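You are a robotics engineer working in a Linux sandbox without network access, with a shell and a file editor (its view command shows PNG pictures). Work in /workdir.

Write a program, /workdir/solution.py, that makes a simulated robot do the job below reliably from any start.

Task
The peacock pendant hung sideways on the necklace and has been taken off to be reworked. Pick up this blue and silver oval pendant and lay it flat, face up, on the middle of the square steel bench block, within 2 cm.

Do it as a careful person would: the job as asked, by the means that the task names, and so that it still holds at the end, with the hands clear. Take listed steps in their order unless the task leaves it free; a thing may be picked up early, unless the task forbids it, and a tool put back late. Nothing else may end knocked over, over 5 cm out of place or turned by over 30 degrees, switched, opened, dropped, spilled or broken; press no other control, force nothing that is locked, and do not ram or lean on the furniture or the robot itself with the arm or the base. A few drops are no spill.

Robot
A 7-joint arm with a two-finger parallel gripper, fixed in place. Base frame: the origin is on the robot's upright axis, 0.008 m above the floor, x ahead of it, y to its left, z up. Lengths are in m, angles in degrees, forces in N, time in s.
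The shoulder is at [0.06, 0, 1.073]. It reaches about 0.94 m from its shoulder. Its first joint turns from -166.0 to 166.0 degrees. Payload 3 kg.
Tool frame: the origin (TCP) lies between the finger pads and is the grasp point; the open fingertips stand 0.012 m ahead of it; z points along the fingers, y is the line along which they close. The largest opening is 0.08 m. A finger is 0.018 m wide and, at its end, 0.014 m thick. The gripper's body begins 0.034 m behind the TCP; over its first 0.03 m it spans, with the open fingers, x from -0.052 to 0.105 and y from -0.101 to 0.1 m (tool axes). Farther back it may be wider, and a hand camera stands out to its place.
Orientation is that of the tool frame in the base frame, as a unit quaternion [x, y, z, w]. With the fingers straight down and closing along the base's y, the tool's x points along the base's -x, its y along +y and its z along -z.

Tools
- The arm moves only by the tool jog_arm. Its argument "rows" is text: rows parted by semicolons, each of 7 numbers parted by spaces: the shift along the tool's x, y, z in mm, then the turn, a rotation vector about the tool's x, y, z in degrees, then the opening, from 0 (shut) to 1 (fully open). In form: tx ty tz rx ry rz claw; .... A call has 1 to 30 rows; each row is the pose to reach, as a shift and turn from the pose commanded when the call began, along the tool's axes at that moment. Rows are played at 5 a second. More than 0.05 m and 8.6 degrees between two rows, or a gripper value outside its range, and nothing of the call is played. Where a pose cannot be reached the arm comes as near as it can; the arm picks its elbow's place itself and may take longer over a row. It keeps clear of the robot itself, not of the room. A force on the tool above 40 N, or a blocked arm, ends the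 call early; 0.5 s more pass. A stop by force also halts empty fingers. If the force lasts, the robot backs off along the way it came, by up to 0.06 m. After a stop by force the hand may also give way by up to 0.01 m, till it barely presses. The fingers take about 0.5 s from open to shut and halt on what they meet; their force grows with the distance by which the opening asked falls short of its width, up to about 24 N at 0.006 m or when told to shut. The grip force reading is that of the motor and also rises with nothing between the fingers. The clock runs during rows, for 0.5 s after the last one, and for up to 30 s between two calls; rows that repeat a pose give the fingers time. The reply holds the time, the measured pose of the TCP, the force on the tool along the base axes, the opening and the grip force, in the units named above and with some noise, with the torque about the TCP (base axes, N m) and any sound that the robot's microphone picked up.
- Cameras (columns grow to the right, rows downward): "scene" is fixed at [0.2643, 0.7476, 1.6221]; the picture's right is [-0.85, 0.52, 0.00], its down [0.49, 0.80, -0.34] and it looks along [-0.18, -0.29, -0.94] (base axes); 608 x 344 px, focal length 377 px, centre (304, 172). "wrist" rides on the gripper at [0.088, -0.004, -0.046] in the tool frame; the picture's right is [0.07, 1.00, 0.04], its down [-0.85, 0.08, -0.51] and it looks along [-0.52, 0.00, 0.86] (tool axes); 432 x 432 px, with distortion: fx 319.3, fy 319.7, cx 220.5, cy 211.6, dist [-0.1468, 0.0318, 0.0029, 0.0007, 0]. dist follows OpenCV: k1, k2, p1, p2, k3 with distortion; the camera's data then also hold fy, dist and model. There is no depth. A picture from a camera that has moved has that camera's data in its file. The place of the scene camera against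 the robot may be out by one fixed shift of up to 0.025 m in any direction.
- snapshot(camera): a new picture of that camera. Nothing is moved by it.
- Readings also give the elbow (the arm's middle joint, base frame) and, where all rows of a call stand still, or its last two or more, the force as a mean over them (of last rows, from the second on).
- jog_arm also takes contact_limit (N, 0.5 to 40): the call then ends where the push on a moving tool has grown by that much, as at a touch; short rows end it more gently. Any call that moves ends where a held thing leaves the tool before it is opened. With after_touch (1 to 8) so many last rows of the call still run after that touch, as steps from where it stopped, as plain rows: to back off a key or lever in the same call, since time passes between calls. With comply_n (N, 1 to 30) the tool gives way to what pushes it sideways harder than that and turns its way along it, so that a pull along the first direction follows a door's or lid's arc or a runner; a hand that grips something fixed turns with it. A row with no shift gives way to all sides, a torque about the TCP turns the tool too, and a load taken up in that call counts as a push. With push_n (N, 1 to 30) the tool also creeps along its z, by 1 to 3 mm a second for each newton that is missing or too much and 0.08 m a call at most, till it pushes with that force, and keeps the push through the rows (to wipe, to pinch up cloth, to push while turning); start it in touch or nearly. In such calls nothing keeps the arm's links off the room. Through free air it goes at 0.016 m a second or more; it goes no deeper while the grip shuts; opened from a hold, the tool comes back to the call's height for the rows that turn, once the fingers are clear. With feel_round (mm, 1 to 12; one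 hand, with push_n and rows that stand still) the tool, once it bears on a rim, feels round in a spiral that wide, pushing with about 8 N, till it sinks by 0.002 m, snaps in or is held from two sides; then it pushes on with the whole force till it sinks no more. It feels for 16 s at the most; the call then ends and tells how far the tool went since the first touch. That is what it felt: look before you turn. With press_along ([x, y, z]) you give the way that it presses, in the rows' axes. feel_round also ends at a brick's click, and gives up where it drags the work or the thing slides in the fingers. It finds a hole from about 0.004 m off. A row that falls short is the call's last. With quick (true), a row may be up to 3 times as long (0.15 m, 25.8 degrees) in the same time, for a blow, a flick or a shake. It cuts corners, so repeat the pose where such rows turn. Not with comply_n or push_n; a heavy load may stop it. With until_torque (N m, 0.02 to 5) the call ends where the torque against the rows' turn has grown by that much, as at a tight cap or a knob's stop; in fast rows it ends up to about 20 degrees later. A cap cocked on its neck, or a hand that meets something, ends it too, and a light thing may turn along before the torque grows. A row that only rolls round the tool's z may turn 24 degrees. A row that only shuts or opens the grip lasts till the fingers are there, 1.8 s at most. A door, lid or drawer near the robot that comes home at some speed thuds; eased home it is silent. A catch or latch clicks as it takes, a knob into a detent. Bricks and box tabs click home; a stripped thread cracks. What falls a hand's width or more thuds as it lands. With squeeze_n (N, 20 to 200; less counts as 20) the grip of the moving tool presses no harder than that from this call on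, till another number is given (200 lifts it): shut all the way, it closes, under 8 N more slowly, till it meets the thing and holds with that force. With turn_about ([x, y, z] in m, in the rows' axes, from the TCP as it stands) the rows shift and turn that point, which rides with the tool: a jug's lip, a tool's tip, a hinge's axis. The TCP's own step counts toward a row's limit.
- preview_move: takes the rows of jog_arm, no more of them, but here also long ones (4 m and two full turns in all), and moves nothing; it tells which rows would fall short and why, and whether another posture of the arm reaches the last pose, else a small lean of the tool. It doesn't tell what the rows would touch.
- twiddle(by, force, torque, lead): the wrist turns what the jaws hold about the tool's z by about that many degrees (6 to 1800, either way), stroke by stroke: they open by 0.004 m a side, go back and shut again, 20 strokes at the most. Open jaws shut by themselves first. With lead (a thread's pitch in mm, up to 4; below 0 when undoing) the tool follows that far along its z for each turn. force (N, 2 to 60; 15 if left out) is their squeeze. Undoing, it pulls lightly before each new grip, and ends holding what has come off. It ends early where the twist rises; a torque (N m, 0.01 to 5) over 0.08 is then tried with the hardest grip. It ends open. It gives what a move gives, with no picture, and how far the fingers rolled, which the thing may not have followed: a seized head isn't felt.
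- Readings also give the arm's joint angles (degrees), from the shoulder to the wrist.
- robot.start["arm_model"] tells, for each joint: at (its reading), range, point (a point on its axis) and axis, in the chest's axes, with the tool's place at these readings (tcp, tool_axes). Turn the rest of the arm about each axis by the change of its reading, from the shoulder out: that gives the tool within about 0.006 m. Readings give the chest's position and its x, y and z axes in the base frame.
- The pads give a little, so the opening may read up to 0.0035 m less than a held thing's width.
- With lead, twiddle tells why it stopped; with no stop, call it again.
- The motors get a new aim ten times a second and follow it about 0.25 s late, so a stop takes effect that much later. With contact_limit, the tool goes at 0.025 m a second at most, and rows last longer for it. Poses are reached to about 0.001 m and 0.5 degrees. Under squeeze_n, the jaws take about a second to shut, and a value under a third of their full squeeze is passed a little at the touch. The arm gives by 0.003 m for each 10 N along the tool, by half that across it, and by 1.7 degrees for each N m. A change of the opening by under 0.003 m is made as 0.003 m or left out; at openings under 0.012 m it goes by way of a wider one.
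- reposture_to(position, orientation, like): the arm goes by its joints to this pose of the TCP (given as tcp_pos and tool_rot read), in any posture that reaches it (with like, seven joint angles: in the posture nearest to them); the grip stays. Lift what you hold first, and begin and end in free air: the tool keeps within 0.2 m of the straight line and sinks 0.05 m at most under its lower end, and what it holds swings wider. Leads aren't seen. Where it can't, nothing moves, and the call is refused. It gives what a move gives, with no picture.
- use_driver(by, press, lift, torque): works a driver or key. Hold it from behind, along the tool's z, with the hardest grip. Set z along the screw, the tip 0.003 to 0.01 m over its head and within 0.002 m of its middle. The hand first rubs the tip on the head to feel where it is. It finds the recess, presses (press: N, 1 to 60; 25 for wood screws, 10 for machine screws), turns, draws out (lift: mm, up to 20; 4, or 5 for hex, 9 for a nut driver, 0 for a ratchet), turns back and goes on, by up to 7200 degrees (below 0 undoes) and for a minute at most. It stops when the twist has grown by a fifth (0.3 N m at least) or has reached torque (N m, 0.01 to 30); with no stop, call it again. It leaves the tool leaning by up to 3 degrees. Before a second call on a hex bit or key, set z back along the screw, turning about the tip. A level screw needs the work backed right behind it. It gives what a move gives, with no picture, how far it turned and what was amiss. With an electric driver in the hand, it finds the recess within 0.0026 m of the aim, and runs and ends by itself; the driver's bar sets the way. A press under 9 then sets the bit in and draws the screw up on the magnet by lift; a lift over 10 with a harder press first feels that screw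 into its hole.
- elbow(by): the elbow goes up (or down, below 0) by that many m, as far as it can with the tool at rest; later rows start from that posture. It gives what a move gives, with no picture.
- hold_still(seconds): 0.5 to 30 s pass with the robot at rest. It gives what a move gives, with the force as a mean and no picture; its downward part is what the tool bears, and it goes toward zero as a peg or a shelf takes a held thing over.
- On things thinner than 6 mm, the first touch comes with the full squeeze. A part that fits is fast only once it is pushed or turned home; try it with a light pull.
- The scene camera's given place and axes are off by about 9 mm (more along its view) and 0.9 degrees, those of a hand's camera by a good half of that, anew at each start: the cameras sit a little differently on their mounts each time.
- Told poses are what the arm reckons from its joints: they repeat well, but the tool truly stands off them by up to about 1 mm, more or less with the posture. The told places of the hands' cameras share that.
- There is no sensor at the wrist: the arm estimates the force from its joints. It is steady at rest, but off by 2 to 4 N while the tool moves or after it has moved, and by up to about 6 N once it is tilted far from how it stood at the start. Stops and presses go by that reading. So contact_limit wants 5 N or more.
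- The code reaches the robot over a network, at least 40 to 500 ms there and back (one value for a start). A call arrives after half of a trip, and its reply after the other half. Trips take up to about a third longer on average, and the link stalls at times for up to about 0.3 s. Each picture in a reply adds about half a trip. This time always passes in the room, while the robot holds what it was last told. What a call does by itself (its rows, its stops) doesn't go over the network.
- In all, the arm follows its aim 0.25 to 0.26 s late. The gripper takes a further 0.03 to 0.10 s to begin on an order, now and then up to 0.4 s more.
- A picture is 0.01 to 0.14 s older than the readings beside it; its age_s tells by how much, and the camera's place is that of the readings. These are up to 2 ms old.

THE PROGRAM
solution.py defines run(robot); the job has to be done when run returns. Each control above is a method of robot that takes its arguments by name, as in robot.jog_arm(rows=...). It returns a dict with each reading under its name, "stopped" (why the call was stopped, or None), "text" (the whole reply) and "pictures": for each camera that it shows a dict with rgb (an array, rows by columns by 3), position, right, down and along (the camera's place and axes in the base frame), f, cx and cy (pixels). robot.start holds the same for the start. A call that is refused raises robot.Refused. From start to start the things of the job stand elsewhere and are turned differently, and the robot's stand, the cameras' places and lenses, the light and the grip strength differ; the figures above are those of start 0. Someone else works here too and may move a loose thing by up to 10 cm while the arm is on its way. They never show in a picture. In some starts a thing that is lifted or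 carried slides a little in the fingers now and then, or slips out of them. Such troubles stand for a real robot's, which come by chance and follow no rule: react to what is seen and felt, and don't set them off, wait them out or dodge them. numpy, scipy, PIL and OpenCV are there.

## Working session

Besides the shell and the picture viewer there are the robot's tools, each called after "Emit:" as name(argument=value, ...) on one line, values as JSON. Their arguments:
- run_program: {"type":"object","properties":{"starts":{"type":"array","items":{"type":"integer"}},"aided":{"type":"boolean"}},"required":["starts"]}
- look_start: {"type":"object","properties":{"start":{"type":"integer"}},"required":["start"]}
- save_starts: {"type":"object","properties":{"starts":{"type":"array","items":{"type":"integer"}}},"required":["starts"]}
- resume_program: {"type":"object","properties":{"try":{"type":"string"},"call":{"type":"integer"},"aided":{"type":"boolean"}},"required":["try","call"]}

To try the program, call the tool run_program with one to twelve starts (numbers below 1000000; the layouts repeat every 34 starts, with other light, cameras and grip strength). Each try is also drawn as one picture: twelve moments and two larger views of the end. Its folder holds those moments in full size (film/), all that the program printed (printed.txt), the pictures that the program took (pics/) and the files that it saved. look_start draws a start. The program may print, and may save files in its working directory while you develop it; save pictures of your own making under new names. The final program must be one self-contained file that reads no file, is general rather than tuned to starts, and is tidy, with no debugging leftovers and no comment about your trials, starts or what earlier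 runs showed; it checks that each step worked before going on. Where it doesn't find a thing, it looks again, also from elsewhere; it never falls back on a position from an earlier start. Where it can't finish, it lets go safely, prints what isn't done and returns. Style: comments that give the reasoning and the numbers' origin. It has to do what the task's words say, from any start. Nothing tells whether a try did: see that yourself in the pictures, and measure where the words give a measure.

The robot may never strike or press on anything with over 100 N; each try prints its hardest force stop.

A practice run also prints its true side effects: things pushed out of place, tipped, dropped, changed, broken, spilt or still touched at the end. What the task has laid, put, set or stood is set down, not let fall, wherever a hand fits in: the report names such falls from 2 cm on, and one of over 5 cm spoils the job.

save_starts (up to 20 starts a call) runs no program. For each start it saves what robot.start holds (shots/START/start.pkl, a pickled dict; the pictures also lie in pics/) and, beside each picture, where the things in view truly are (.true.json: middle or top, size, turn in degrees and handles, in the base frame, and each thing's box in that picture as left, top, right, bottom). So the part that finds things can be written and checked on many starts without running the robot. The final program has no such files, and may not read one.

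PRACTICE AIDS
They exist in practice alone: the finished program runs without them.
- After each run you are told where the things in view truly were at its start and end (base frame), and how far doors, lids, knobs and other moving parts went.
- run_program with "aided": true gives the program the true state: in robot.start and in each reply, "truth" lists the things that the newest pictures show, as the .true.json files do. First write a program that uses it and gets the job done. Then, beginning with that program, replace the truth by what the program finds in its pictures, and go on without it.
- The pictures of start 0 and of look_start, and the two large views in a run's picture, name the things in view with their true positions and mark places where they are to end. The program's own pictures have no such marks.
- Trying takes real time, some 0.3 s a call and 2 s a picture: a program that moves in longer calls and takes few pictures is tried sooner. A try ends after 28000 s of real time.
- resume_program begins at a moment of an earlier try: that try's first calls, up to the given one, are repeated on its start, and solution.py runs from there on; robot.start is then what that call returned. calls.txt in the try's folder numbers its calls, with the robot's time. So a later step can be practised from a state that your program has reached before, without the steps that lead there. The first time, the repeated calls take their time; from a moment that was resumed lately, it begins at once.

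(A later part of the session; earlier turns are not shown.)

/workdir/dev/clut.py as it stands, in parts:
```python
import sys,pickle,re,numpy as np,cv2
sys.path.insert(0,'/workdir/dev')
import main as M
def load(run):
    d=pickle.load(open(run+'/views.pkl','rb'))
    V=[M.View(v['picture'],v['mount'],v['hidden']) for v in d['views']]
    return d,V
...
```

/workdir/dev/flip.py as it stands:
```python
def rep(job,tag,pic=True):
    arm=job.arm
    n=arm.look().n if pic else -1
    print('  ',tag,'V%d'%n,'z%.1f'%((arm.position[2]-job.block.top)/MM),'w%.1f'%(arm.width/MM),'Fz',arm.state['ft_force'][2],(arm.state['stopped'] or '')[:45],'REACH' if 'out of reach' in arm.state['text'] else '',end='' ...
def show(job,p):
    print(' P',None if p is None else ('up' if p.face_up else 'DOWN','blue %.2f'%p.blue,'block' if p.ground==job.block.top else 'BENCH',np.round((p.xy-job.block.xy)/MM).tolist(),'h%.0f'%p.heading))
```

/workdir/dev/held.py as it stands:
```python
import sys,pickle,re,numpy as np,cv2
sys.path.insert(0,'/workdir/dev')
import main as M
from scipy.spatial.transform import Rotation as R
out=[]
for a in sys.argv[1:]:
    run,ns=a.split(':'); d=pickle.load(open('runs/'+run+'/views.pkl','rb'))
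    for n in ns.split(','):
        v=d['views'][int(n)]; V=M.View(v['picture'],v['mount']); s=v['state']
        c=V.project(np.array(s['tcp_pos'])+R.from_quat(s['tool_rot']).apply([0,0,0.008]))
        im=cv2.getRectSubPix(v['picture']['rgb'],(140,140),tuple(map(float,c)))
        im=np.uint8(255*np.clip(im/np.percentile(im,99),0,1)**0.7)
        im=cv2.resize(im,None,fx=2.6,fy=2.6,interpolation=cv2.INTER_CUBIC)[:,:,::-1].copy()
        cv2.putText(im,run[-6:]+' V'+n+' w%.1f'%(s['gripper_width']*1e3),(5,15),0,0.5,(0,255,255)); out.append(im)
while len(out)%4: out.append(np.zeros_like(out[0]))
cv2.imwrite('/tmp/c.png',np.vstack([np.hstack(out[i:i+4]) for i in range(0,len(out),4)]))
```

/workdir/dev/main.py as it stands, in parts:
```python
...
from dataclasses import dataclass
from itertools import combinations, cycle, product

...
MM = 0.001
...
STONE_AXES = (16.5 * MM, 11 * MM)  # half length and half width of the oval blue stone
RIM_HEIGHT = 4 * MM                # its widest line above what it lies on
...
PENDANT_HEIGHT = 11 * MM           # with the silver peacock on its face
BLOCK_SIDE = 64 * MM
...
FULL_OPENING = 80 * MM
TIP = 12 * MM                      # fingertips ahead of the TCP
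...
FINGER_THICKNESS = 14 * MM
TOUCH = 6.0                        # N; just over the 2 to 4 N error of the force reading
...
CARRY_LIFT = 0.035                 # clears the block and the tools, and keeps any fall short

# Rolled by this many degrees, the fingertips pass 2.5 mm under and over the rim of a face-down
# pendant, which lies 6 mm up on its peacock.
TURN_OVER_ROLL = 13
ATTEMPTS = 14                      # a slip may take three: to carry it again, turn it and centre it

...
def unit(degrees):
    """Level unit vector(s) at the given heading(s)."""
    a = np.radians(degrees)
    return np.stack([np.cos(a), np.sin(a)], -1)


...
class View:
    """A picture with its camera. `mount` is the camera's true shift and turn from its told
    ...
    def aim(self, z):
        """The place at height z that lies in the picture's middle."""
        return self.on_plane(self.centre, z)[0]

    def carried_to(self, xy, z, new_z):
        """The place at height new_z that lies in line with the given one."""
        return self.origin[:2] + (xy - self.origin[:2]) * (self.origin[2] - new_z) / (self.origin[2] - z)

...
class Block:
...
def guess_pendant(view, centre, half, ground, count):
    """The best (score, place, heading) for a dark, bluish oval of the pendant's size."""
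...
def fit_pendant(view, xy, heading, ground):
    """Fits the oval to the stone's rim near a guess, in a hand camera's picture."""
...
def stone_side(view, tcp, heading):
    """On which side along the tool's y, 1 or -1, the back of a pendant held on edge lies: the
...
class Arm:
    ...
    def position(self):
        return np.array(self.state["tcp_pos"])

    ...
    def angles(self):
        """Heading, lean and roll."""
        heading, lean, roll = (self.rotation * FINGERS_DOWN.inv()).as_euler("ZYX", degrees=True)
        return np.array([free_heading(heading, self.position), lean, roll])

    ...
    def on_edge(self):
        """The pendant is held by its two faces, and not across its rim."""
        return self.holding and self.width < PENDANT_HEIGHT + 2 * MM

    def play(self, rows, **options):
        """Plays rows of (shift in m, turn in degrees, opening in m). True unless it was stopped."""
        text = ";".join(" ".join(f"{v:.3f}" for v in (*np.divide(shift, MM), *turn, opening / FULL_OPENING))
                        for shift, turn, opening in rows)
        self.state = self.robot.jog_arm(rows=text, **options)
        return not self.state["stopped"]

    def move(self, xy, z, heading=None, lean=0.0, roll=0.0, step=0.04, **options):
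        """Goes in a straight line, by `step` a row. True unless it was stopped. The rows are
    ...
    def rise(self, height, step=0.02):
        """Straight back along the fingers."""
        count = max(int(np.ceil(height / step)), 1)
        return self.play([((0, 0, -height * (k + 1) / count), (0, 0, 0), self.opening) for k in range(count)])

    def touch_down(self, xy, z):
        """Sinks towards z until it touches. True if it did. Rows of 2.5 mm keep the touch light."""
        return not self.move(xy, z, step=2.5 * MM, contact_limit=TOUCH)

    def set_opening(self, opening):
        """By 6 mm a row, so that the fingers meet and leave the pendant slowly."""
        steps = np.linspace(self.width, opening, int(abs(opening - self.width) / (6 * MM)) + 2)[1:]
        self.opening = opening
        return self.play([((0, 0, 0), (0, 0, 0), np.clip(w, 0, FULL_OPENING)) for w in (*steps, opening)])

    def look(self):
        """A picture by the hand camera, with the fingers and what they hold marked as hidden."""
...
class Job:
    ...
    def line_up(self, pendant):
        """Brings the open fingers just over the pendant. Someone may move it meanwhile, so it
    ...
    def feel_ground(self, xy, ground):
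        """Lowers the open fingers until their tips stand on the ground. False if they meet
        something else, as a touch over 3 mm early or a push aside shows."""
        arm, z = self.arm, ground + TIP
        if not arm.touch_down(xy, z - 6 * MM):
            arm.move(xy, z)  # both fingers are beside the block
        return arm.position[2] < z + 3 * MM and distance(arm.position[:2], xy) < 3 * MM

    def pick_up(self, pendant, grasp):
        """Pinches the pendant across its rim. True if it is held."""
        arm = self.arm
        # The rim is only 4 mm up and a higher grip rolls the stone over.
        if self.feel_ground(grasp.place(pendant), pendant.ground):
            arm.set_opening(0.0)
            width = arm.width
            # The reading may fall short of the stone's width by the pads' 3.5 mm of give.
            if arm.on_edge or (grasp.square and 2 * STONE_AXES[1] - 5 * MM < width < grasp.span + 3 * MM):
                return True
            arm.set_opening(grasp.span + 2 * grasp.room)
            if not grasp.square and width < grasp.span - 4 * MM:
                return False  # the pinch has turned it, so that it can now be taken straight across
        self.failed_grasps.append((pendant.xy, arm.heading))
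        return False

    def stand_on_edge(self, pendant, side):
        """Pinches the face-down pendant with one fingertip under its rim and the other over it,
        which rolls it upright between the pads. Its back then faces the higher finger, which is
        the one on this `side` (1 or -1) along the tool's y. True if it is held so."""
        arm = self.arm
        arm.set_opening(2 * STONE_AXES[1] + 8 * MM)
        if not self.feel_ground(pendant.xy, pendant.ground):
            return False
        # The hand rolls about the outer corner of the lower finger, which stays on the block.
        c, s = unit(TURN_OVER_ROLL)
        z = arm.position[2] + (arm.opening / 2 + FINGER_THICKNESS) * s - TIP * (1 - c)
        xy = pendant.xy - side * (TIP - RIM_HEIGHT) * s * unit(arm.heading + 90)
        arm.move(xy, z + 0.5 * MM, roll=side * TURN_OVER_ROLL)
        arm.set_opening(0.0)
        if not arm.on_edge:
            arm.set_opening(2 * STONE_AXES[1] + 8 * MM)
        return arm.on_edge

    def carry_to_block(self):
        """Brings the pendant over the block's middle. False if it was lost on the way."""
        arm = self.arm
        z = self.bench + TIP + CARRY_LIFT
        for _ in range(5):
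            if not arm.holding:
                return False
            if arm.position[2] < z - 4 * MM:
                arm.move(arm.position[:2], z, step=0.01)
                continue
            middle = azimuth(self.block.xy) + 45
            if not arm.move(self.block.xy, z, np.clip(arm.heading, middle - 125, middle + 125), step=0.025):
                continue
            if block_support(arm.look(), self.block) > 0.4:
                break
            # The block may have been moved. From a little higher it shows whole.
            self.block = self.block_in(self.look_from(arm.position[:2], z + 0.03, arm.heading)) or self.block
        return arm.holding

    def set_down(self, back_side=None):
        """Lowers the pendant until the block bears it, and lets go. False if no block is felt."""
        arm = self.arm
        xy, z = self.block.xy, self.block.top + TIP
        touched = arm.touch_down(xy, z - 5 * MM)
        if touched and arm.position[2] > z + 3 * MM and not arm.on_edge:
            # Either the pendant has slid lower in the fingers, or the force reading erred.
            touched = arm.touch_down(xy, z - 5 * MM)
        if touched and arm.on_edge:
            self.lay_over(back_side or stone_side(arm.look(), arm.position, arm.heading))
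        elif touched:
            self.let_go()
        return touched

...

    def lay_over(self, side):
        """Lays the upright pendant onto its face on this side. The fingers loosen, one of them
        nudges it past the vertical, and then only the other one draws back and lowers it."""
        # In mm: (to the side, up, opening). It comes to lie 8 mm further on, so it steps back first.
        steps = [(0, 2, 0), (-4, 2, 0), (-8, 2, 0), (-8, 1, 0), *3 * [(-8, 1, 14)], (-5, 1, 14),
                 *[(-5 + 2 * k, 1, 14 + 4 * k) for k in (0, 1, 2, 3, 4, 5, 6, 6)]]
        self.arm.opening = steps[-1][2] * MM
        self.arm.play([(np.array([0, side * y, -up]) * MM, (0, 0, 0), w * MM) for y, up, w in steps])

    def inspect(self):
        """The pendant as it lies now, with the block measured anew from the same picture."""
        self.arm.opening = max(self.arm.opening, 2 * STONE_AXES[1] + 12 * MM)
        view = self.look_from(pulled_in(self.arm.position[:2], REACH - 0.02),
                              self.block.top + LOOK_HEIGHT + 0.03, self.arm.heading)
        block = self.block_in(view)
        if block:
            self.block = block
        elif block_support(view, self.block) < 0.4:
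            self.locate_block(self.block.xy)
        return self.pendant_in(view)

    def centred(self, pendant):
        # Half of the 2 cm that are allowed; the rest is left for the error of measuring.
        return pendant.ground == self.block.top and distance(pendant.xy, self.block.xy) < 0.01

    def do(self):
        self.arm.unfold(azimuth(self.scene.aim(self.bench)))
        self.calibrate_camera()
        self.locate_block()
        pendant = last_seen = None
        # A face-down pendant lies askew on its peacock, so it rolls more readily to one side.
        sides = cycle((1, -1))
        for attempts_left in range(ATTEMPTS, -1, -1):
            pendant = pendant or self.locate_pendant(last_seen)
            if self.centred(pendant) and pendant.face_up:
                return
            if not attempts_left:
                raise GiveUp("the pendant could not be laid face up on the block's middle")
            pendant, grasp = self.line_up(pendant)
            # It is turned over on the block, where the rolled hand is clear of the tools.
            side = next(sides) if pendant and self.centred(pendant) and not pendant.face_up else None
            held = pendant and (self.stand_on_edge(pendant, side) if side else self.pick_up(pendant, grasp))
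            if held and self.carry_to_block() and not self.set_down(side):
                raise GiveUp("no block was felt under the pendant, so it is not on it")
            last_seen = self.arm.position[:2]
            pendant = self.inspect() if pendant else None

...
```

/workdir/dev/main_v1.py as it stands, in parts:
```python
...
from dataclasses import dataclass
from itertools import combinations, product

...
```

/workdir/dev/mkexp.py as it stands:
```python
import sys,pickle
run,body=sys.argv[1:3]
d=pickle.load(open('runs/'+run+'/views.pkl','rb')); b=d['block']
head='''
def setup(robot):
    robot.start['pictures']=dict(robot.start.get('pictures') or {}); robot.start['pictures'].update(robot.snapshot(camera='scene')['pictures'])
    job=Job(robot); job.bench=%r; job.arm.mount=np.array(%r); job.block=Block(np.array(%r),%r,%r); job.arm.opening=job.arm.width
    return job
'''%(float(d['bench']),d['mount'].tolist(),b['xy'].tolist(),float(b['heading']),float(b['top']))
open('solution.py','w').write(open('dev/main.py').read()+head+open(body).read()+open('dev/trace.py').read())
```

View /tmp/c.png

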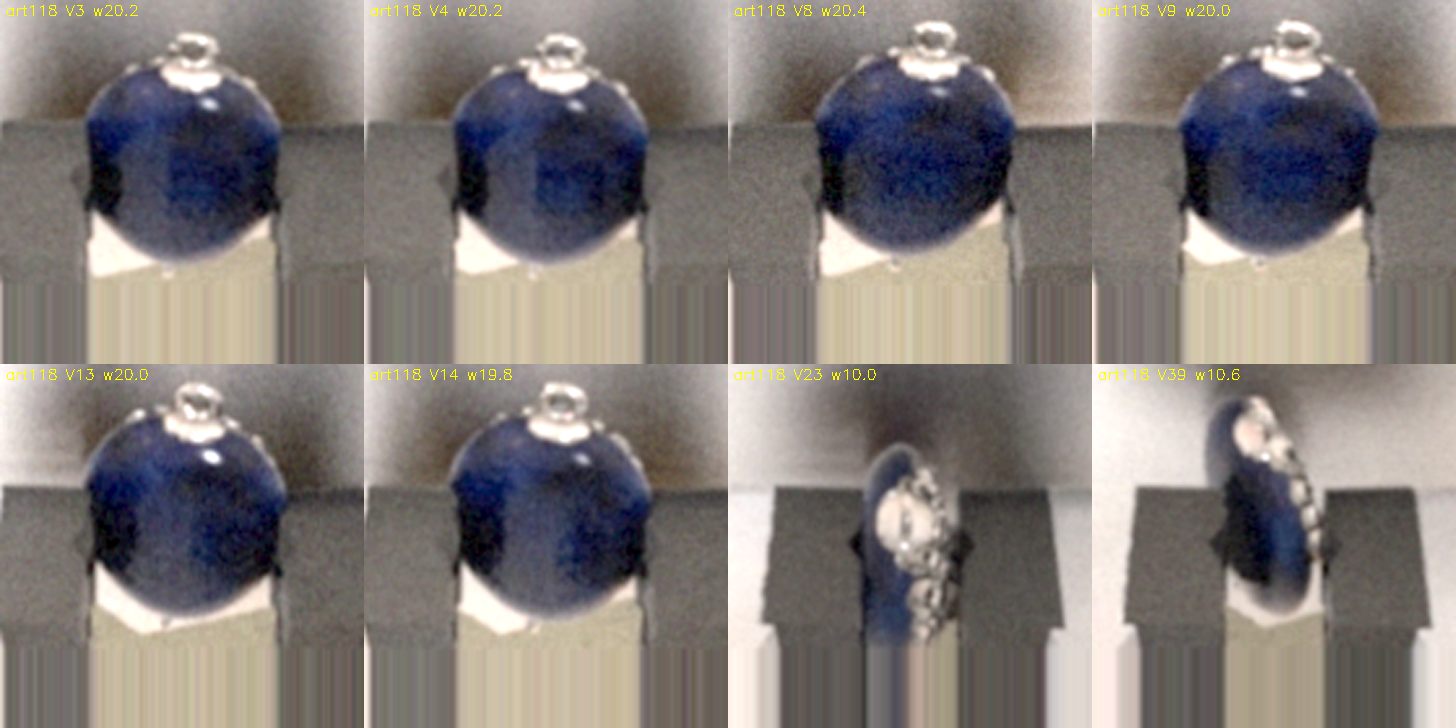

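```bash
cd /workdir && python - <<'E'
s=open('dev/main.py').read()
a=s.index('    def stand_on_edge(self'); b=s.index('    def carry_to_block(self):')
s=s[:a]+'''    def stand_on_edge(self, pendant):
        """Pinches the face-down pendant with one fingertip under its rim and the other just over
        it, which rolls it upright between the pads. Its back then faces the higher finger. Gives
        that finger's side along the tool's y, 1 or -1, or None if the pendant isn't held so."""
        arm, opening = self.arm, 2 * STONE_AXES[1] + 8 * MM
        arm.set_opening(opening)
        if not self.feel_ground(pendant.xy, pendant.ground):
            return None
        level = arm.position[2]
        # It lies askew on its peacock and yields to one side first, so both sides are tried.
        for roll, side in product(TURN_OVER_ROLLS, (1, -1)):
            # The lower finger's outer corner stays just off the block, and the rim between the pads.
            c, s = unit(roll)
            arm.move(pendant.xy - side * (TIP - RIM_HEIGHT) * s * unit(arm.heading + 90),
                     level + (opening / 2 + FINGER_THICKNESS) * s - TIP * (1 - c) + 0.2 * MM, roll=side * roll)
            arm.set_opening(0.0)
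            if arm.on_edge:
                return side
            escaped = not arm.across_rim
            arm.set_opening(opening)
            if escaped:
                break
        return None

'''+s[b:]
a=s.index('    def lay_over(self'); b=s.index('    def inspect(self):')
s=s[:a]+'''    def lay_over(self, side):
        """Lays the pendant, which stands on edge between the pads, onto its face on this side."""
        arm, z = self.arm, self.block.top + TIP
        xy = self.block.xy - side * STONE_AXES[1] * unit(arm.heading + 90)  # it tips by half its width
        arm.rise(2 * MM)
        arm.move(xy, arm.position[2], step=5 * MM)
        arm.touch_down(xy, z - 2 * MM)
        # The loosened fingers slide down its faces, so that it can't get away under them.
        loose = PENDANT_HEIGHT + 3 * MM
        arm.set_opening(loose)
        arm.touch_down(xy, z + 1.5 * MM)
        # One pad nudges it past the vertical and follows it a little; the other draws back under it.
        steps = [(3 * MM, loose)] + [((3 + 2.5 * k) * MM, loose + 4 * k * MM) for k in (0, 1, 2, 3, 4, 5, 6, 6)]
        arm.opening = steps[-1][1]
        arm.play([((0, side * shift, 0), (0, 0, 0), opening) for shift, opening in steps])
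        arm.set_opening(arm.opening + 8 * MM)

'''+s[b:]
s=s.replace('''        return self.holding and self.width < PENDANT_HEIGHT + 2 * MM
''','''        return self.holding and self.width < PENDANT_HEIGHT + 2 * MM

    @property
    def across_rim(self):
        # The reading may fall short of the stone's width by the pads' 3.5 mm of give.
        return self.holding and self.width > 2 * STONE_AXES[1] - 5 * MM
''')
s=s.replace('''            # The reading may fall short of the stone's width by the pads' 3.5 mm of give.
            if arm.on_edge or (grasp.square and 2 * STONE_AXES[1] - 5 * MM < width < grasp.span + 3 * MM):''','''            if arm.on_edge or (grasp.square and arm.across_rim and width < grasp.span + 3 * MM):''')
s=s.replace('''# Rolled by this many degrees, the fingertips pass 2.5 mm under and over the rim of a face-down
# pendant, which lies 6 mm up on its peacock.
TURN_OVER_ROLL = 13
''','''# The rim of a face-down pendant lies 4 to 7 mm up. With the hand rolled by so many degrees, the
# higher fingertip passes at 4.5 to 8 mm. The least that works is best: more rides over the stone.
TURN_OVER_ROLLS = (6.5, 8, 9.5, 11.5)
''')
s=s.replace('''        # A face-down pendant lies askew on its peacock, so it rolls more readily to one side.
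        sides = cycle((1, -1))
''','')
s=s.replace('''            side = next(sides) if pendant and self.centred(pendant) and not pendant.face_up else None
            held = pendant and (self.stand_on_edge(pendant, side) if side else self.pick_up(pendant, grasp))
            if held and self.carry_to_block() and not self.set_down(side):''','''            turning = pendant and self.centred(pendant) and not pendant.face_up
            back_side = self.stand_on_edge(pendant) if turning else None
            held = back_side if turning else pendant and self.pick_up(pendant, grasp)
            if held and self.carry_to_block() and not self.set_down(back_side):''')
s=s.replace('combinations, cycle, product','combinations, product')
open('dev/main.py','w').write(s)
E
cat dev/flip.py > dev/e11.py; cat >> dev/e11.py <<'E'
def run(robot):
    global TURN_OVER_ROLLS
    job=setup(robot); arm=job.arm; R=TURN_OVER_ROLLS
    p=job.inspect(); show(job,p)
    for i in range(10):
        if p is None or p.ground!=job.block.top: break
        TURN_OVER_ROLLS=(4,5,6,7) if p.face_up else R
        p,g=job.line_up(p)
        side=job.stand_on_edge(p); rep(job,'roll %.1f h%.0f %s'%(arm.angles[2],arm.heading,side),False)
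        if side and job.carry_to_block():
            print(' seen',stone_side(arm.look(),arm.position,arm.heading)==(-side if p.face_up else side),end='')
            job.set_down(side)
        p=job.inspect(); show(job,p)
E
python dev/mkexp.py 011_start118 dev/e11.py
```

```text
(no output)
```

Emit:
resume_program(try="020_start118", call=51)

```text
start 118: the program ran to its end; ended at 455 s after 277 calls; force stops 0; side effects: pendant tipped; pendant doesn't lie flat; picture: runs/024_start118/film.png
truly, at the start (base frame, m): peacock pendant middle [0.394, 0.417, 0.769], turned -180.0 degrees; bench block face top [0.266, 0.711, 0.782], turned -47.0 degrees; steel bench block middle [0.266, 0.711, 0.773], turned -41.0 degrees; flat-nose pliers handle middle [0.359, 0.633, 0.768], turned to -0.0 degrees (shut 17.0, open 0.0); flat-nose pliers middle [0.387, 0.608, 0.768], turned 36.0 degrees; turquoise bead middle [0.335, 0.698, 0.767], turned -22.0 degrees; copper disc middle [0.182, 0.831, 0.764], turned -37.0 degrees; copper disc middle [0.299, 0.776, 0.764], turned -67.0 degrees
truly, at the end (base frame, m): peacock pendant middle [0.27, 0.708, 0.786], turned 75.0 degrees; bench block face top [0.265, 0.712, 0.782], turned -46.0 degrees; steel bench block middle [0.265, 0.712, 0.773], turned -40.0 degrees; turquoise bead middle [0.335, 0.698, 0.767], turned -22.0 degrees; copper disc middle [0.299, 0.776, 0.764], turned -67.0 degrees; flat-nose pliers handle middle [0.359, 0.633, 0.768], turned to -0.0 degrees (shut 17.0, open 0.0); copper disc middle [0.182, 0.831, 0.764], turned -37.0 degrees; caliper slide middle [0.313, 0.873, 0.77], slid to 0.022 (shut 0.0, open 0.1); flat-nose pliers middle [0.387, 0.608, 0.768], turned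 36.0 degrees; digital caliper middle [0.341, 0.86, 0.768], turned -1.0 degrees; chasing hammer middle [0.186, 0.847, 0.776], turned 89.0 degrees; tiger eye bead middle [0.5, 0.762, 0.773], turned 42.0 degrees; tiger eye bead middle [0.518, 0.775, 0.773], turned 89.0 degrees; tiger eye bead middle [0.531, 0.758, 0.773], turned 136.0 degrees; lapis bead middle [0.519, 0.817, 0.772], turned 89.0 degrees; bead box lid middle [0.547, 0.834, 0.855], turned to 93.4 degrees (shut 0.0, open 105.0)
truly, parts that move: flat-nose pliers handle turns from 17 (shut) to 0 (open) degrees: -0 at the start, -0 to -0 on the way, -0 at the end; caliper slide slides from 0 (shut) to 100 (open) mm: 22 at the start, 22 to 22 on the way, 22 at the end; bead box lid turns from 0 (shut) to 105 (open) degrees: 93.4 at the start, 93.4 to 93.4 on the way, 93.4 at the end
 P ('DOWN', 'blue 0.98', 'block', [1.0, 3.0], 'h104')
   roll -6.3 h108 -1 V-1 z19.3 w10.0 Fz 6.6   seen True P ('DOWN', 'blue 0.99', 'block', [-3.0, -7.0], 'h115')
   roll -6.3 h116 -1 V-1 z15.1 w10.0 Fz -0.2   seen True P ('DOWN', 'blue 0.99', 'block', [0.0, -4.0], 'h127')
   roll -6.7 h129 None V-1 z15.8 w30.2 Fz -2.0   P ('DOWN', 'blue 1.00', 'block', [1.0, -15.0], 'h127')
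   roll -8.3 h126 -1 V-1 z21.1 w10.4 Fz 4.4   seen True P ('DOWN', 'blue 1.00', 'block', [6.0, -9.0], 'h134')
   roll -7.9 h134 -1 V-1 z16.3 w10.0 Fz -1.5   seen True P ('DOWN', 'blue 1.00', 'block', [7.0, -15.0], 'h121')
   roll -6.5 h117 -1 V-1 z15.5 w10.0 Fz -1.4   seen True P ('DOWN', 'blue 0.98', 'block', [-3.0, -5.0], 'h129')
   roll -6.4 h131 -1 V-1 z15.5 w10.0 Fz -0.2   seen True P ('DOWN', 'blue 0.98', 'block', [2.0, -1.0], 'h143')
   roll -6.3 h146 -1 V-1 z15.4 w11.2 Fz -3.1 stopped in row 4: the held thing left the too  seen True P ('DOWN', 'blue 0.99', 'block', [4.0, -3.0], 'h150')
   roll -8.0 h150 -1 V-1 z16.5 w10.0 Fz 0.2   seen True P ('DOWN', 'blue 1.00', 'block', [6.0, -3.0], 'h156')
   roll -8.0 h157 -1 V-1 z17.6 w10.0 Fz 1.9   seen True P ('DOWN', 'blue 0.99', 'block', [3.0, -4.0], 'h166')
```

```bash
cd /workdir && awk '/^(play|look)/{n++} /^(stone_side|stand_on)/{print n+52, $0}' runs/024_start118/log.txt | head -4
cat dev/flip.py > dev/e12.py; cat >> dev/e12.py <<'E'
def run(robot):
    job=setup(robot); arm=job.arm; arm.opening=0; side=-1
    z=job.block.top+TIP; u=unit(arm.heading+90)
    xy=job.block.xy-side*STONE_AXES[1]*u
    arm.move(xy,arm.position[2]); arm.touch_down(xy,z-2*MM); rep(job,'touch')
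    arm.set_opening(0.014); rep(job,'loose')
    arm.touch_down(xy,z+1.5*MM); rep(job,'low')
    for sh,w in ((3,14),(5.5,18),(10.5,26),(18,38),(18,46)):
        arm.opening=w*MM; arm.move(xy+side*sh*MM*u,z+1.5*MM,step=2*MM); rep(job,'s%d'%sh)
E
python dev/mkexp.py 011_start118 dev/e12.py
```

```text
65 stand_on_edge  -> -1 
69 stone_side  -> -1 
91 stand_on_edge  -> -1 
95 stone_side  -> -1 
```

Emit:
resume_program(try="024_start118", call=95)

```text
start 118: the program ran to its end; ended at 142 s after 18 calls; force stops 0; side effects: pendant tipped; pendant doesn't lie flat; picture: runs/025_start118/film.png
truly, at the start (base frame, m): peacock pendant middle [0.394, 0.417, 0.769], turned -180.0 degrees; bench block face top [0.266, 0.711, 0.782], turned -47.0 degrees; steel bench block middle [0.266, 0.711, 0.773], turned -41.0 degrees; flat-nose pliers handle middle [0.359, 0.633, 0.768], turned to -0.0 degrees (shut 17.0, open 0.0); flat-nose pliers middle [0.387, 0.608, 0.768], turned 36.0 degrees; turquoise bead middle [0.335, 0.698, 0.767], turned -22.0 degrees; copper disc middle [0.182, 0.831, 0.764], turned -37.0 degrees; copper disc middle [0.299, 0.776, 0.764], turned -67.0 degrees
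truly, at the end (base frame, m): peacock pendant middle [0.267, 0.703, 0.786], turned 39.0 degrees; bench block face top [0.266, 0.712, 0.782], turned -47.0 degrees; steel bench block middle [0.266, 0.712, 0.773], turned -41.0 degrees; turquoise bead middle [0.335, 0.698, 0.767], turned -22.0 degrees; copper disc middle [0.299, 0.776, 0.764], turned -67.0 degrees; flat-nose pliers handle middle [0.359, 0.633, 0.768], turned to -0.0 degrees (shut 17.0, open 0.0); flat-nose pliers middle [0.387, 0.608, 0.768], turned 36.0 degrees; caliper slide middle [0.313, 0.873, 0.77], slid to 0.022 (shut 0.0, open 0.1); digital caliper middle [0.341, 0.86, 0.768], turned -1.0 degrees; chasing hammer middle [0.186, 0.847, 0.776], turned 89.0 degrees; tiger eye bead middle [0.5, 0.762, 0.773], turned 42.0 degrees; tiger eye bead middle [0.518, 0.775, 0.773], turned 89.0 degrees; tiger eye bead middle [0.531, 0.758, 0.773], turned 136.0 degrees; lapis bead middle [0.519, 0.817, 0.772], turned 89.0 degrees; bead organiser box middle [0.54, 0.764, 0.777], turned -5.0 degrees; turquoise bead middle [0.551, 0.773, 0.772], turned -130.0 degrees
truly, parts that move: flat-nose pliers handle turns from 17 (shut) to 0 (open) degrees: -0 at the start, -0 to -0 on the way, -0 at the end; caliper slide slides from 0 (shut) to 100 (open) mm: 22 at the start, 22 to 22 on the way, 22 at the end
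   touch V0 z15.3 w10.0 Fz -1.7 stopped in row 8: the force on the tool chang    loose V1 z15.3 w14.0 Fz -1.9     low V2 z13.3 w14.0 Fz -2.3     s3 V3 z13.4 w14.0 Fz -2.2     s5 V4 z13.4 w18.0 Fz -2.0     s10 V5 z14.0 w26.0 Fz -2.1     s18 V6 z13.6 w38.0 Fz -1.2     s18 V7 z13.7 w46.0 Fz -1.1
```

```bash
cd /workdir && python dev/held.py 025_start118:0,1,2,3,4,5,6,7
```

```text
(no output)
```

View /tmp/c.png

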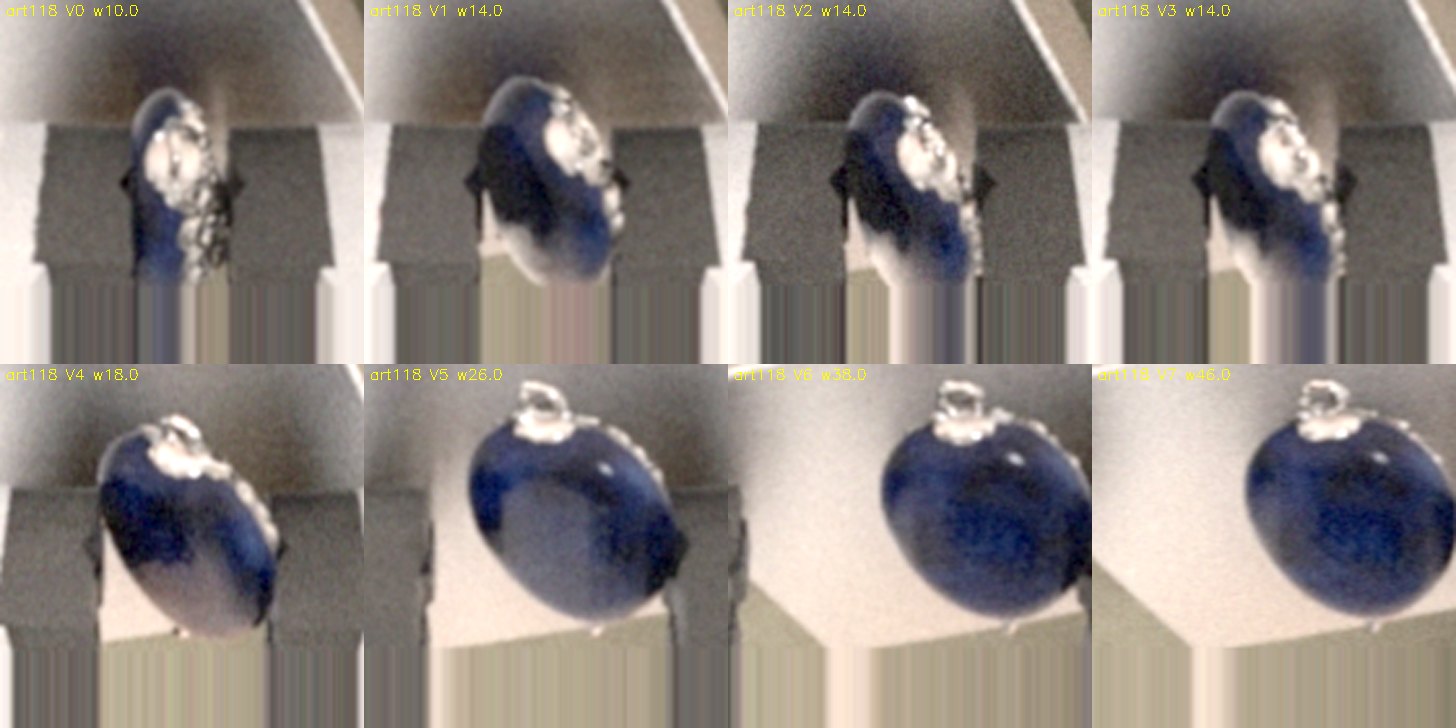

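```bash
cd /workdir && cat dev/flip.py > dev/e12.py; cat >> dev/e12.py <<'E'
def run(robot):
    job=setup(robot); arm=job.arm; arm.opening=0; side=-1; R=20
    c,s=unit(R); roll=-side*R; top=job.block.top
    low=lambda w: TIP*c+(w/2+FINGER_THICKNESS)*s
    u=unit(arm.heading+90)
    xy=job.block.xy-side*6*MM*u
    arm.move(xy,arm.position[2],roll=roll); arm.move(xy,top+low(0.01)-3*MM,roll=roll,step=2.5*MM,contact_limit=TOUCH); rep(job,'touch')
    for sh,w in ((0,13),(3,18),(6,24),(9,30),(12,36),(17,46)):
        arm.opening=w*MM; arm.move(xy+side*sh*MM*u,top+low(w*MM)+1*MM,roll=roll,step=2*MM); rep(job,'s%d'%sh)
    arm.move(arm.position[:2],top+0.05,roll=roll)
    show(job,job.inspect())
E
python dev/mkexp.py 011_start118 dev/e12.py
```

```text
(no output)
```

Emit:
resume_program(try="024_start118", call=95)

```text
start 118: the program ran to its end; ended at 145 s after 20 calls; force stops 0; side effects: none; picture: runs/026_start118/film.png
truly, at the start (base frame, m): peacock pendant middle [0.394, 0.417, 0.769], turned -180.0 degrees; bench block face top [0.266, 0.711, 0.782], turned -47.0 degrees; steel bench block middle [0.266, 0.711, 0.773], turned -41.0 degrees; flat-nose pliers handle middle [0.359, 0.633, 0.768], turned to -0.0 degrees (shut 17.0, open 0.0); flat-nose pliers middle [0.387, 0.608, 0.768], turned 36.0 degrees; turquoise bead middle [0.335, 0.698, 0.767], turned -22.0 degrees; copper disc middle [0.182, 0.831, 0.764], turned -37.0 degrees; copper disc middle [0.299, 0.776, 0.764], turned -67.0 degrees
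truly, at the end (base frame, m): peacock pendant middle [0.261, 0.705, 0.788], turned -147.0 degrees; bench block face top [0.274, 0.717, 0.782], turned -47.0 degrees; steel bench block middle [0.274, 0.717, 0.773], turned -41.0 degrees; turquoise bead middle [0.335, 0.698, 0.767], turned -22.0 degrees; copper disc middle [0.299, 0.776, 0.764], turned -67.0 degrees; flat-nose pliers handle middle [0.359, 0.633, 0.768], turned to -0.0 degrees (shut 17.0, open 0.0); carnelian bead middle [0.415, 0.69, 0.767], turned 4.0 degrees; flat-nose pliers middle [0.387, 0.608, 0.768], turned 36.0 degrees; copper disc middle [0.182, 0.831, 0.764], turned -37.0 degrees; caliper slide middle [0.313, 0.873, 0.77], slid to 0.022 (shut 0.0, open 0.1); digital caliper middle [0.341, 0.86, 0.768], turned -1.0 degrees; chasing hammer middle [0.186, 0.847, 0.776], turned 89.0 degrees; tiger eye bead middle [0.5, 0.762, 0.773], turned 42.0 degrees; tiger eye bead middle [0.518, 0.775, 0.773], turned 89.0 degrees; tiger eye bead middle [0.531, 0.758, 0.773], turned 136.0 degrees; lapis bead middle [0.519, 0.817, 0.772], turned 89.0 degrees
truly, parts that move: flat-nose pliers handle turns from 17 (shut) to 0 (open) degrees: -0 at the start, -0 to -0 on the way, -0 at the end; caliper slide slides from 0 (shut) to 100 (open) mm: 22 at the start, 22 to 22 on the way, 22 at the end
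   touch V0 z18.0 w10.0 Fz -0.9 stopped in row 7: the force on the tool chang    s0 V1 z19.4 w13.0 Fz -1.4     s3 V2 z19.4 w18.0 Fz -1.7     s6 V3 z21.8 w24.0 Fz -1.8     s9 V4 z22.0 w30.0 Fz 0.0     s12 V5 z23.1 w36.0 Fz -1.2     s17 V6 z25.0 w46.0 Fz -1.6   P ('up', 'blue 0.20', 'block', [-12.0, -12.0], 'h123')
```

```bash
cd /workdir && python dev/held.py 026_start118:0,1,2,3,4,5,6
```

```text
(no output)
```

View /tmp/c.png

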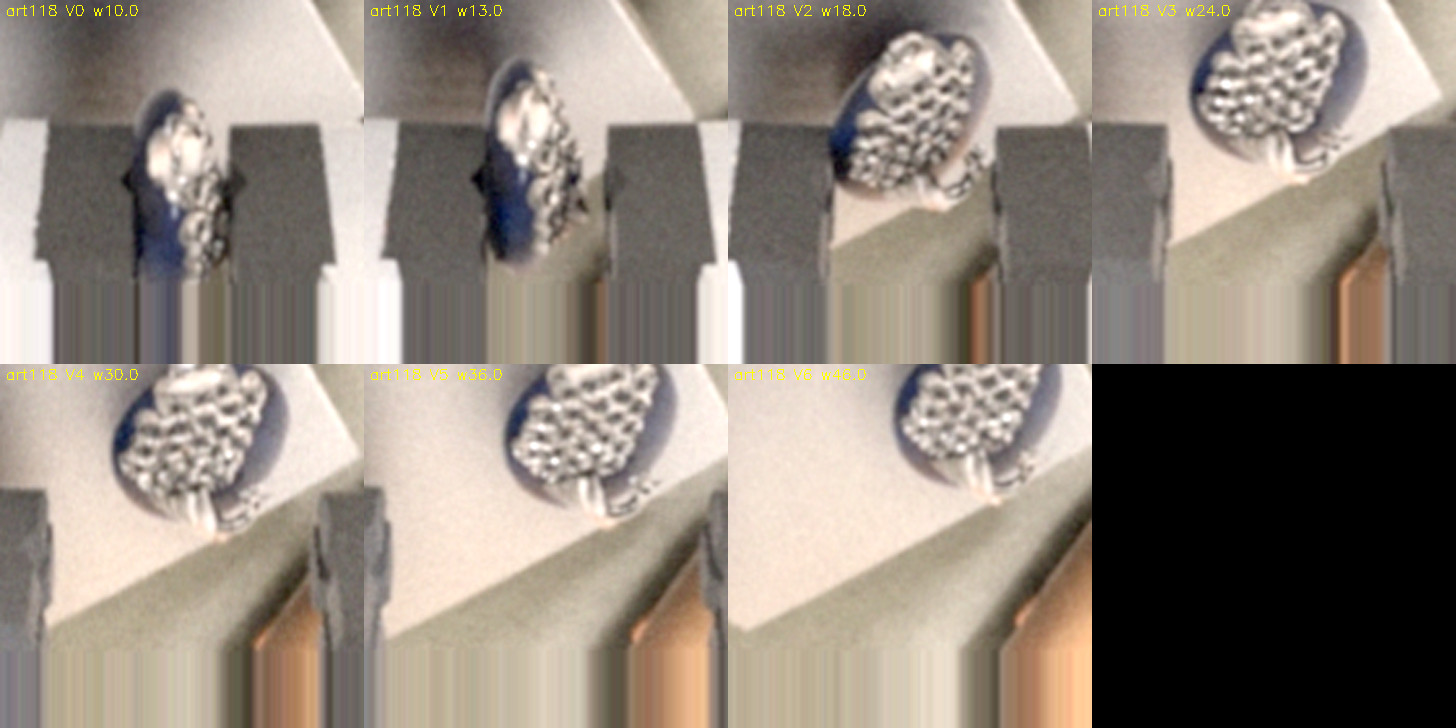

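```bash
cd /workdir && python - <<'E'
s=open('dev/main.py').read()
a=s.index('    def set_down(self'); b=s.index('    def inspect(self):')
s=s[:a]+'''    def set_down(self, back_side):
        """Lowers the pendant until the block bears it, and lets go. False if no block is felt."""
        arm = self.arm
        xy, z = self.block.xy, self.block.top + TIP
        for _ in range(2):
            if not arm.on_edge and not arm.touch_down(xy, z - 5 * MM):
                return False
            # An early touch is felt for again: the force reading may have erred.
            if arm.position[2] < z + 3 * MM:
                break
        # A pendant that has slid in the pads may roll on edge, on the way or at the touch.
        if arm.on_edge:
            return self.lay_over(back_side or stone_side(arm.look(), arm.position, arm.heading))
        self.let_go()
        return True

    def let_go(self):
        # The press is eased first: fingers that open against the block drag it along.
        self.arm.rise(1 * MM)
        self.arm.set_opening(min(max(self.arm.width, 2 * STONE_AXES[1]) + 12 * MM, FULL_OPENING))

    def lay_over(self, back_side):
        """Sets a pendant that is held on edge down with its back on the lower pad of the rolled
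        hand, and lets it slide off that pad onto its back. False if no block is felt."""
        arm, roll = self.arm, -back_side * LAY_OVER_ROLL
        # The fingers point away from the back, and its foot slides on that way: 5 mm in all.
        xy = self.block.xy + back_side * 5 * MM * unit(arm.heading + 90)
        z = self.bench + TIP + CARRY_LIFT
        arm.move(arm.position[:2], z, step=5 * MM)
        arm.move(xy, z, roll=roll)
        if not arm.touch_down(xy, self.block.top + TIP, roll):
            return False
        # It first stands loose between the pads. The lower finger sinks as it opens, so the hand
        # draws back by as much, and by 1.5 mm more to keep it off the block.
        arm.rise(1.5 * MM)
        gaps = np.array([2, 2, 2, 2, 5, 8, 11, 14, 17, 20, 20]) * MM
        slope = np.tan(np.radians(LAY_OVER_ROLL))
        arm.opening = PENDANT_HEIGHT + gaps[-1]
        arm.play([((0, 0, -slope * gap / 2), (0, 0, 0), PENDANT_HEIGHT + gap) for gap in gaps])
        return True

'''+s[b:]
s=s.replace('''    def touch_down(self, xy, z):''','''    def touch_down(self, xy, z, roll=0.0):''').replace('self.move(xy, z, step=2.5 * MM','self.move(xy, z, roll=roll, step=2.5 * MM')
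s=s.replace('''TURN_OVER_ROLLS = (6.5, 8, 9.5, 11.5)
''','''TURN_OVER_ROLLS = (6.5, 8, 9.5, 11.5)
# On edge it falls towards the heavy peacock unless it leans well the other way. At 20 degrees
# over the block, the gripper's 0.2 m wide body still clears the tools.
LAY_OVER_ROLL = 20
''')
open('dev/main.py','w').write(s)
E
python dev/mkexp.py 011_start118 dev/e11.py
```

```text
(no output)
```

Emit:
resume_program(try="020_start118", call=51)

```text
start 118: the program crashed; ended at 329 s after 182 calls; force stops 2, the hardest at 40 N; side effects: none; picture: runs/027_start118/film.png
truly, at the start (base frame, m): peacock pendant middle [0.394, 0.417, 0.769], turned -180.0 degrees; bench block face top [0.266, 0.711, 0.782], turned -47.0 degrees; steel bench block middle [0.266, 0.711, 0.773], turned -41.0 degrees; flat-nose pliers handle middle [0.359, 0.633, 0.768], turned to -0.0 degrees (shut 17.0, open 0.0); flat-nose pliers middle [0.387, 0.608, 0.768], turned 36.0 degrees; turquoise bead middle [0.335, 0.698, 0.767], turned -22.0 degrees; copper disc middle [0.182, 0.831, 0.764], turned -37.0 degrees; copper disc middle [0.299, 0.776, 0.764], turned -67.0 degrees
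truly, at the end (base frame, m): peacock pendant middle [0.278, 0.725, 0.788], turned 94.0 degrees; bench block face top [0.268, 0.713, 0.782], turned -46.0 degrees; steel bench block middle [0.268, 0.713, 0.773], turned -40.0 degrees; copper disc middle [0.299, 0.776, 0.764], turned -67.0 degrees; turquoise bead middle [0.335, 0.698, 0.767], turned -22.0 degrees; flat-nose pliers handle middle [0.359, 0.633, 0.768], turned to -0.0 degrees (shut 17.0, open 0.0); caliper slide middle [0.313, 0.873, 0.77], slid to 0.022 (shut 0.0, open 0.1); flat-nose pliers middle [0.387, 0.608, 0.768], turned 36.0 degrees; digital caliper middle [0.341, 0.86, 0.768], turned -1.0 degrees; large jump ring end middle [0.45, 0.745, 0.768], turned to -0.0 degrees (shut 0.0, open 35.0); chasing hammer middle [0.186, 0.847, 0.776], turned 89.0 degrees; tiger eye bead middle [0.5, 0.762, 0.773], turned 42.0 degrees; tiger eye bead middle [0.518, 0.775, 0.773], turned 89.0 degrees; tiger eye bead middle [0.531, 0.758, 0.773], turned 136.0 degrees; lapis bead middle [0.519, 0.817, 0.772], turned 89.0 degrees; bead organiser box middle [0.54, 0.764, 0.777], turned -5.0 degrees
truly, parts that move: flat-nose pliers handle turns from 17 (shut) to 0 (open) degrees: -0 at the start, -0 to -0 on the way, -0 at the end; caliper slide slides from 0 (shut) to 100 (open) mm: 22 at the start, 22 to 22 on the way, 22 at the end; bead box lid turns from 0 (shut) to 105 (open) degrees: 93.4 at the start, 93.4 to 93.4 on the way, 93.4 at the end; large jump ring end turns from 0 (shut) to 35 (open) degrees: -0 at the start, -0 to -0 on the way, -0 at the end; large jump ring end turns from 0 (shut) to 35 (open) degrees: 0 at the start, 0 to 0 on the way, 0 at the end; large jump ring end turns from 0 (shut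) to 35 (open) degrees: -0 at the start, -0 to -0 on the way, -0 at the end; large jump ring end turns from 0 (shut) to 35 (open) degrees: -0 at the start, -0 to -0 on the way, -0 at the end
 P ('DOWN', 'blue 0.98', 'block', [1.0, 3.0], 'h104')
   roll -6.9 h108 -1 V-1 z18.5 w10.0 Fz 2.5   seen True P ('up', 'blue 0.26', 'block', [10.0, -6.0], 'h117')
   roll 4.9 h118 None V-1 z21.3 w29.8 Fz -2.3   P ('up', 'blue 0.23', 'block', [8.0, -7.0], 'h103')
   roll 4.9 h100 None V-1 z21.7 w29.6 Fz -1.4   P ('up', 'blue 0.22', 'block', [7.0, -5.0], 'h78')
   roll 5.3 h75 None V-1 z20.8 w29.6 Fz -2.7   P ('up', 'blue 0.23', 'block', [6.0, -2.0], 'h59')
   roll 5.1 h58 None V-1 z20.3 w30.4 Fz -1.8   P ('up', 'blue 0.24', 'block', [9.0, -0.0], 'h45')
   roll 5.1 h44 None V-1 z18.6 w30.0 Fz 0.5   P ('up', 'blue 0.24', 'block', [9.0, 5.0], 'h34')
   roll 5.1 h34 None V-1 z20.5 w29.6 Fz -2.7   P ('up', 'blue 0.24', 'block', [9.0, 8.0], 'h19')
   roll 5.6 h17 None V-1 z18.9 w29.6 Fz 0.6   P ('up', 'blue 0.25', 'block', [10.0, 12.0], 'h5')
Traceback (most recent call last):
  File "solution.py", line 989, in run
    try: _run(robot)
         ~~~~^^^^^^^
  File "solution.py", line 953, in run
    side=job.stand_on_edge(p); rep(job,'roll %.1f h%.0f %s'%(arm.angles[2],arm.heading,side),False)
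  File "solution.py", line 974, in g
    r=f(*a,**k); extra=''
  File "solution.py", line 799, in stand_on_edge
    if not self.feel_ground(pendant.xy, pendant.ground):
                            ^^^^^^^^^^
AttributeError: 'NoneType' object has no attribute 'xy'
```

```bash
cd /workdir && tail -12 runs/027_start118/log.txt | cut -c1-140; cat > dev/pv.py <<'E'
# python dev/pv.py RUN:V,V : candidates of the pendant finder and the pictures
import sys,pickle,numpy as np,cv2,re
sys.path.insert(0,'/workdir/dev')
import main as M
from main import *
out=[]
for a in sys.argv[1:]:
    run,ns=a.split(':'); d=pickle.load(open('runs/'+run+'/views.pkl','rb')); L=open('runs/'+run+'/log.txt').read()
    for n in ns.split(','):
        v=d['views'][int(n)]; V=M.View(v['picture'],d['mount'],v['hidden']); bench=d['bench']; block=Block(**d['block'])
        i=L.find('pendant_in (,V%s'%n); m=re.findall(r'Block\(\[(.*?)\],(.*?),(.*?)\)',L[:i])
        if m: block=Block(np.array(m[-1][0].split(),float),float(m[-1][1]),block.top)
        im=np.uint8(255*np.clip(v['picture']['rgb']/np.percentile(v['picture']['rgb'],99),0,1)**0.8)[:,:,::-1].copy()
        im=cv2.resize(im,None,fx=1.2,fy=1.2)
        for ground, middle, span in ((bench, V.aim(bench), 0.12), (block.top, block.xy, BLOCK_SIDE)):
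            for sc, xy, heading in guess_pendant(V, middle, span, ground, 2):
                p=fit_pendant(V,xy,heading,ground)
                e=np.abs((V.carried_to(p.xy,ground+RIM_HEIGHT,block.top+RIM_HEIGHT)-block.xy)@unit([block.heading,block.heading+90]).T).max()
                print(run[:3],n,'blk' if ground>bench else 'ben','g%.2f'%sc,np.round(p.xy,3),'h%.0f o%.2f b%.2f edge %.0f'%(p.heading,p.outline,p.blue,e/MM))
        cv2.putText(im,run[-6:]+' V'+n,(5,15),0,0.5,(0,255,255)); out.append(im)
while len(out)%3 and len(out)>3: out.append(np.zeros_like(out[0]))
cv2.imwrite('/tmp/c.png',np.vstack([np.hstack(out[i:i+3]) for i in range(0,len(out),3)]))
E
n=$(grep -o 'pendant_in (,V[0-9]*' runs/027_start118/log.txt | tail -1 | grep -o '[0-9]*$'); python dev/pv.py 027_start118:$((n-1)),$n 016_start109:18
```

```text
play (4) -> True t322.9 [0.2763, 0.724, 0.8262] h5 w0.0368 F[0.7, -1.0, -2.4]  
look  -> V36 
pendant_in (,V36) -> None 
play (2) -> True t324.2 [0.2761, 0.7234, 0.8524] h5 w0.0368 F[2.9, -1.0, -2.1]  
play (2) -> True t325.2 [0.2763, 0.7241, 0.8719] h5 w0.0368 F[1.8, 0.5, -1.7]  
look  -> V37 
pendant_in (,V37) -> Pendant([0.2762 0.7241],0.7817,5.437,0.5402,0.09832) 
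plan_grasp  -> Grasp(0,0,0.007) 
play (4) -> True t327.1 [0.2762, 0.7242, 0.827] h5 w0.0368 F[1.2, -1.2, -1.6]  
look  -> V38 
pendant_in (,V38) -> None 
play (3) -> True t328.6 [0.2762, 0.7243, 0.8272] h5 w0.0298 F[1.3, -1.2, -1.6]  
027 37 ben g0.34 [0.291 0.726] h163 o0.41 b0.13 edge 17
027 37 ben g0.31 [0.373 0.61 ] h77 o-0.01 b0.02 edge 119
027 37 blk g0.35 [0.276 0.724] h5 o0.54 b0.10 edge 16
027 37 blk g0.27 [0.23  0.713] h78 o0.17 b0.00 edge 30
027 38 ben g0.31 [0.363 0.614] h212 o0.03 b0.03 edge 99
027 38 ben g0.28 [0.294 0.727] h19 o0.42 b0.04 edge 14
027 38 blk g0.37 [0.312 0.666] h25 o0.11 b0.00 edge 64
027 38 blk g0.31 [0.276 0.724] h5 o0.58 b0.03 edge 16
016 18 ben g0.45 [0.503 0.627] h164 o0.40 b0.28 edge 30
016 18 ben g0.43 [0.571 0.717] h175 o0.14 b0.22 edge 116
016 18 blk g0.42 [0.518 0.629] h183 o0.56 b0.26 edge 31
016 18 blk g0.18 [0.55  0.563] h169 o0.17 b0.06 edge 86
```

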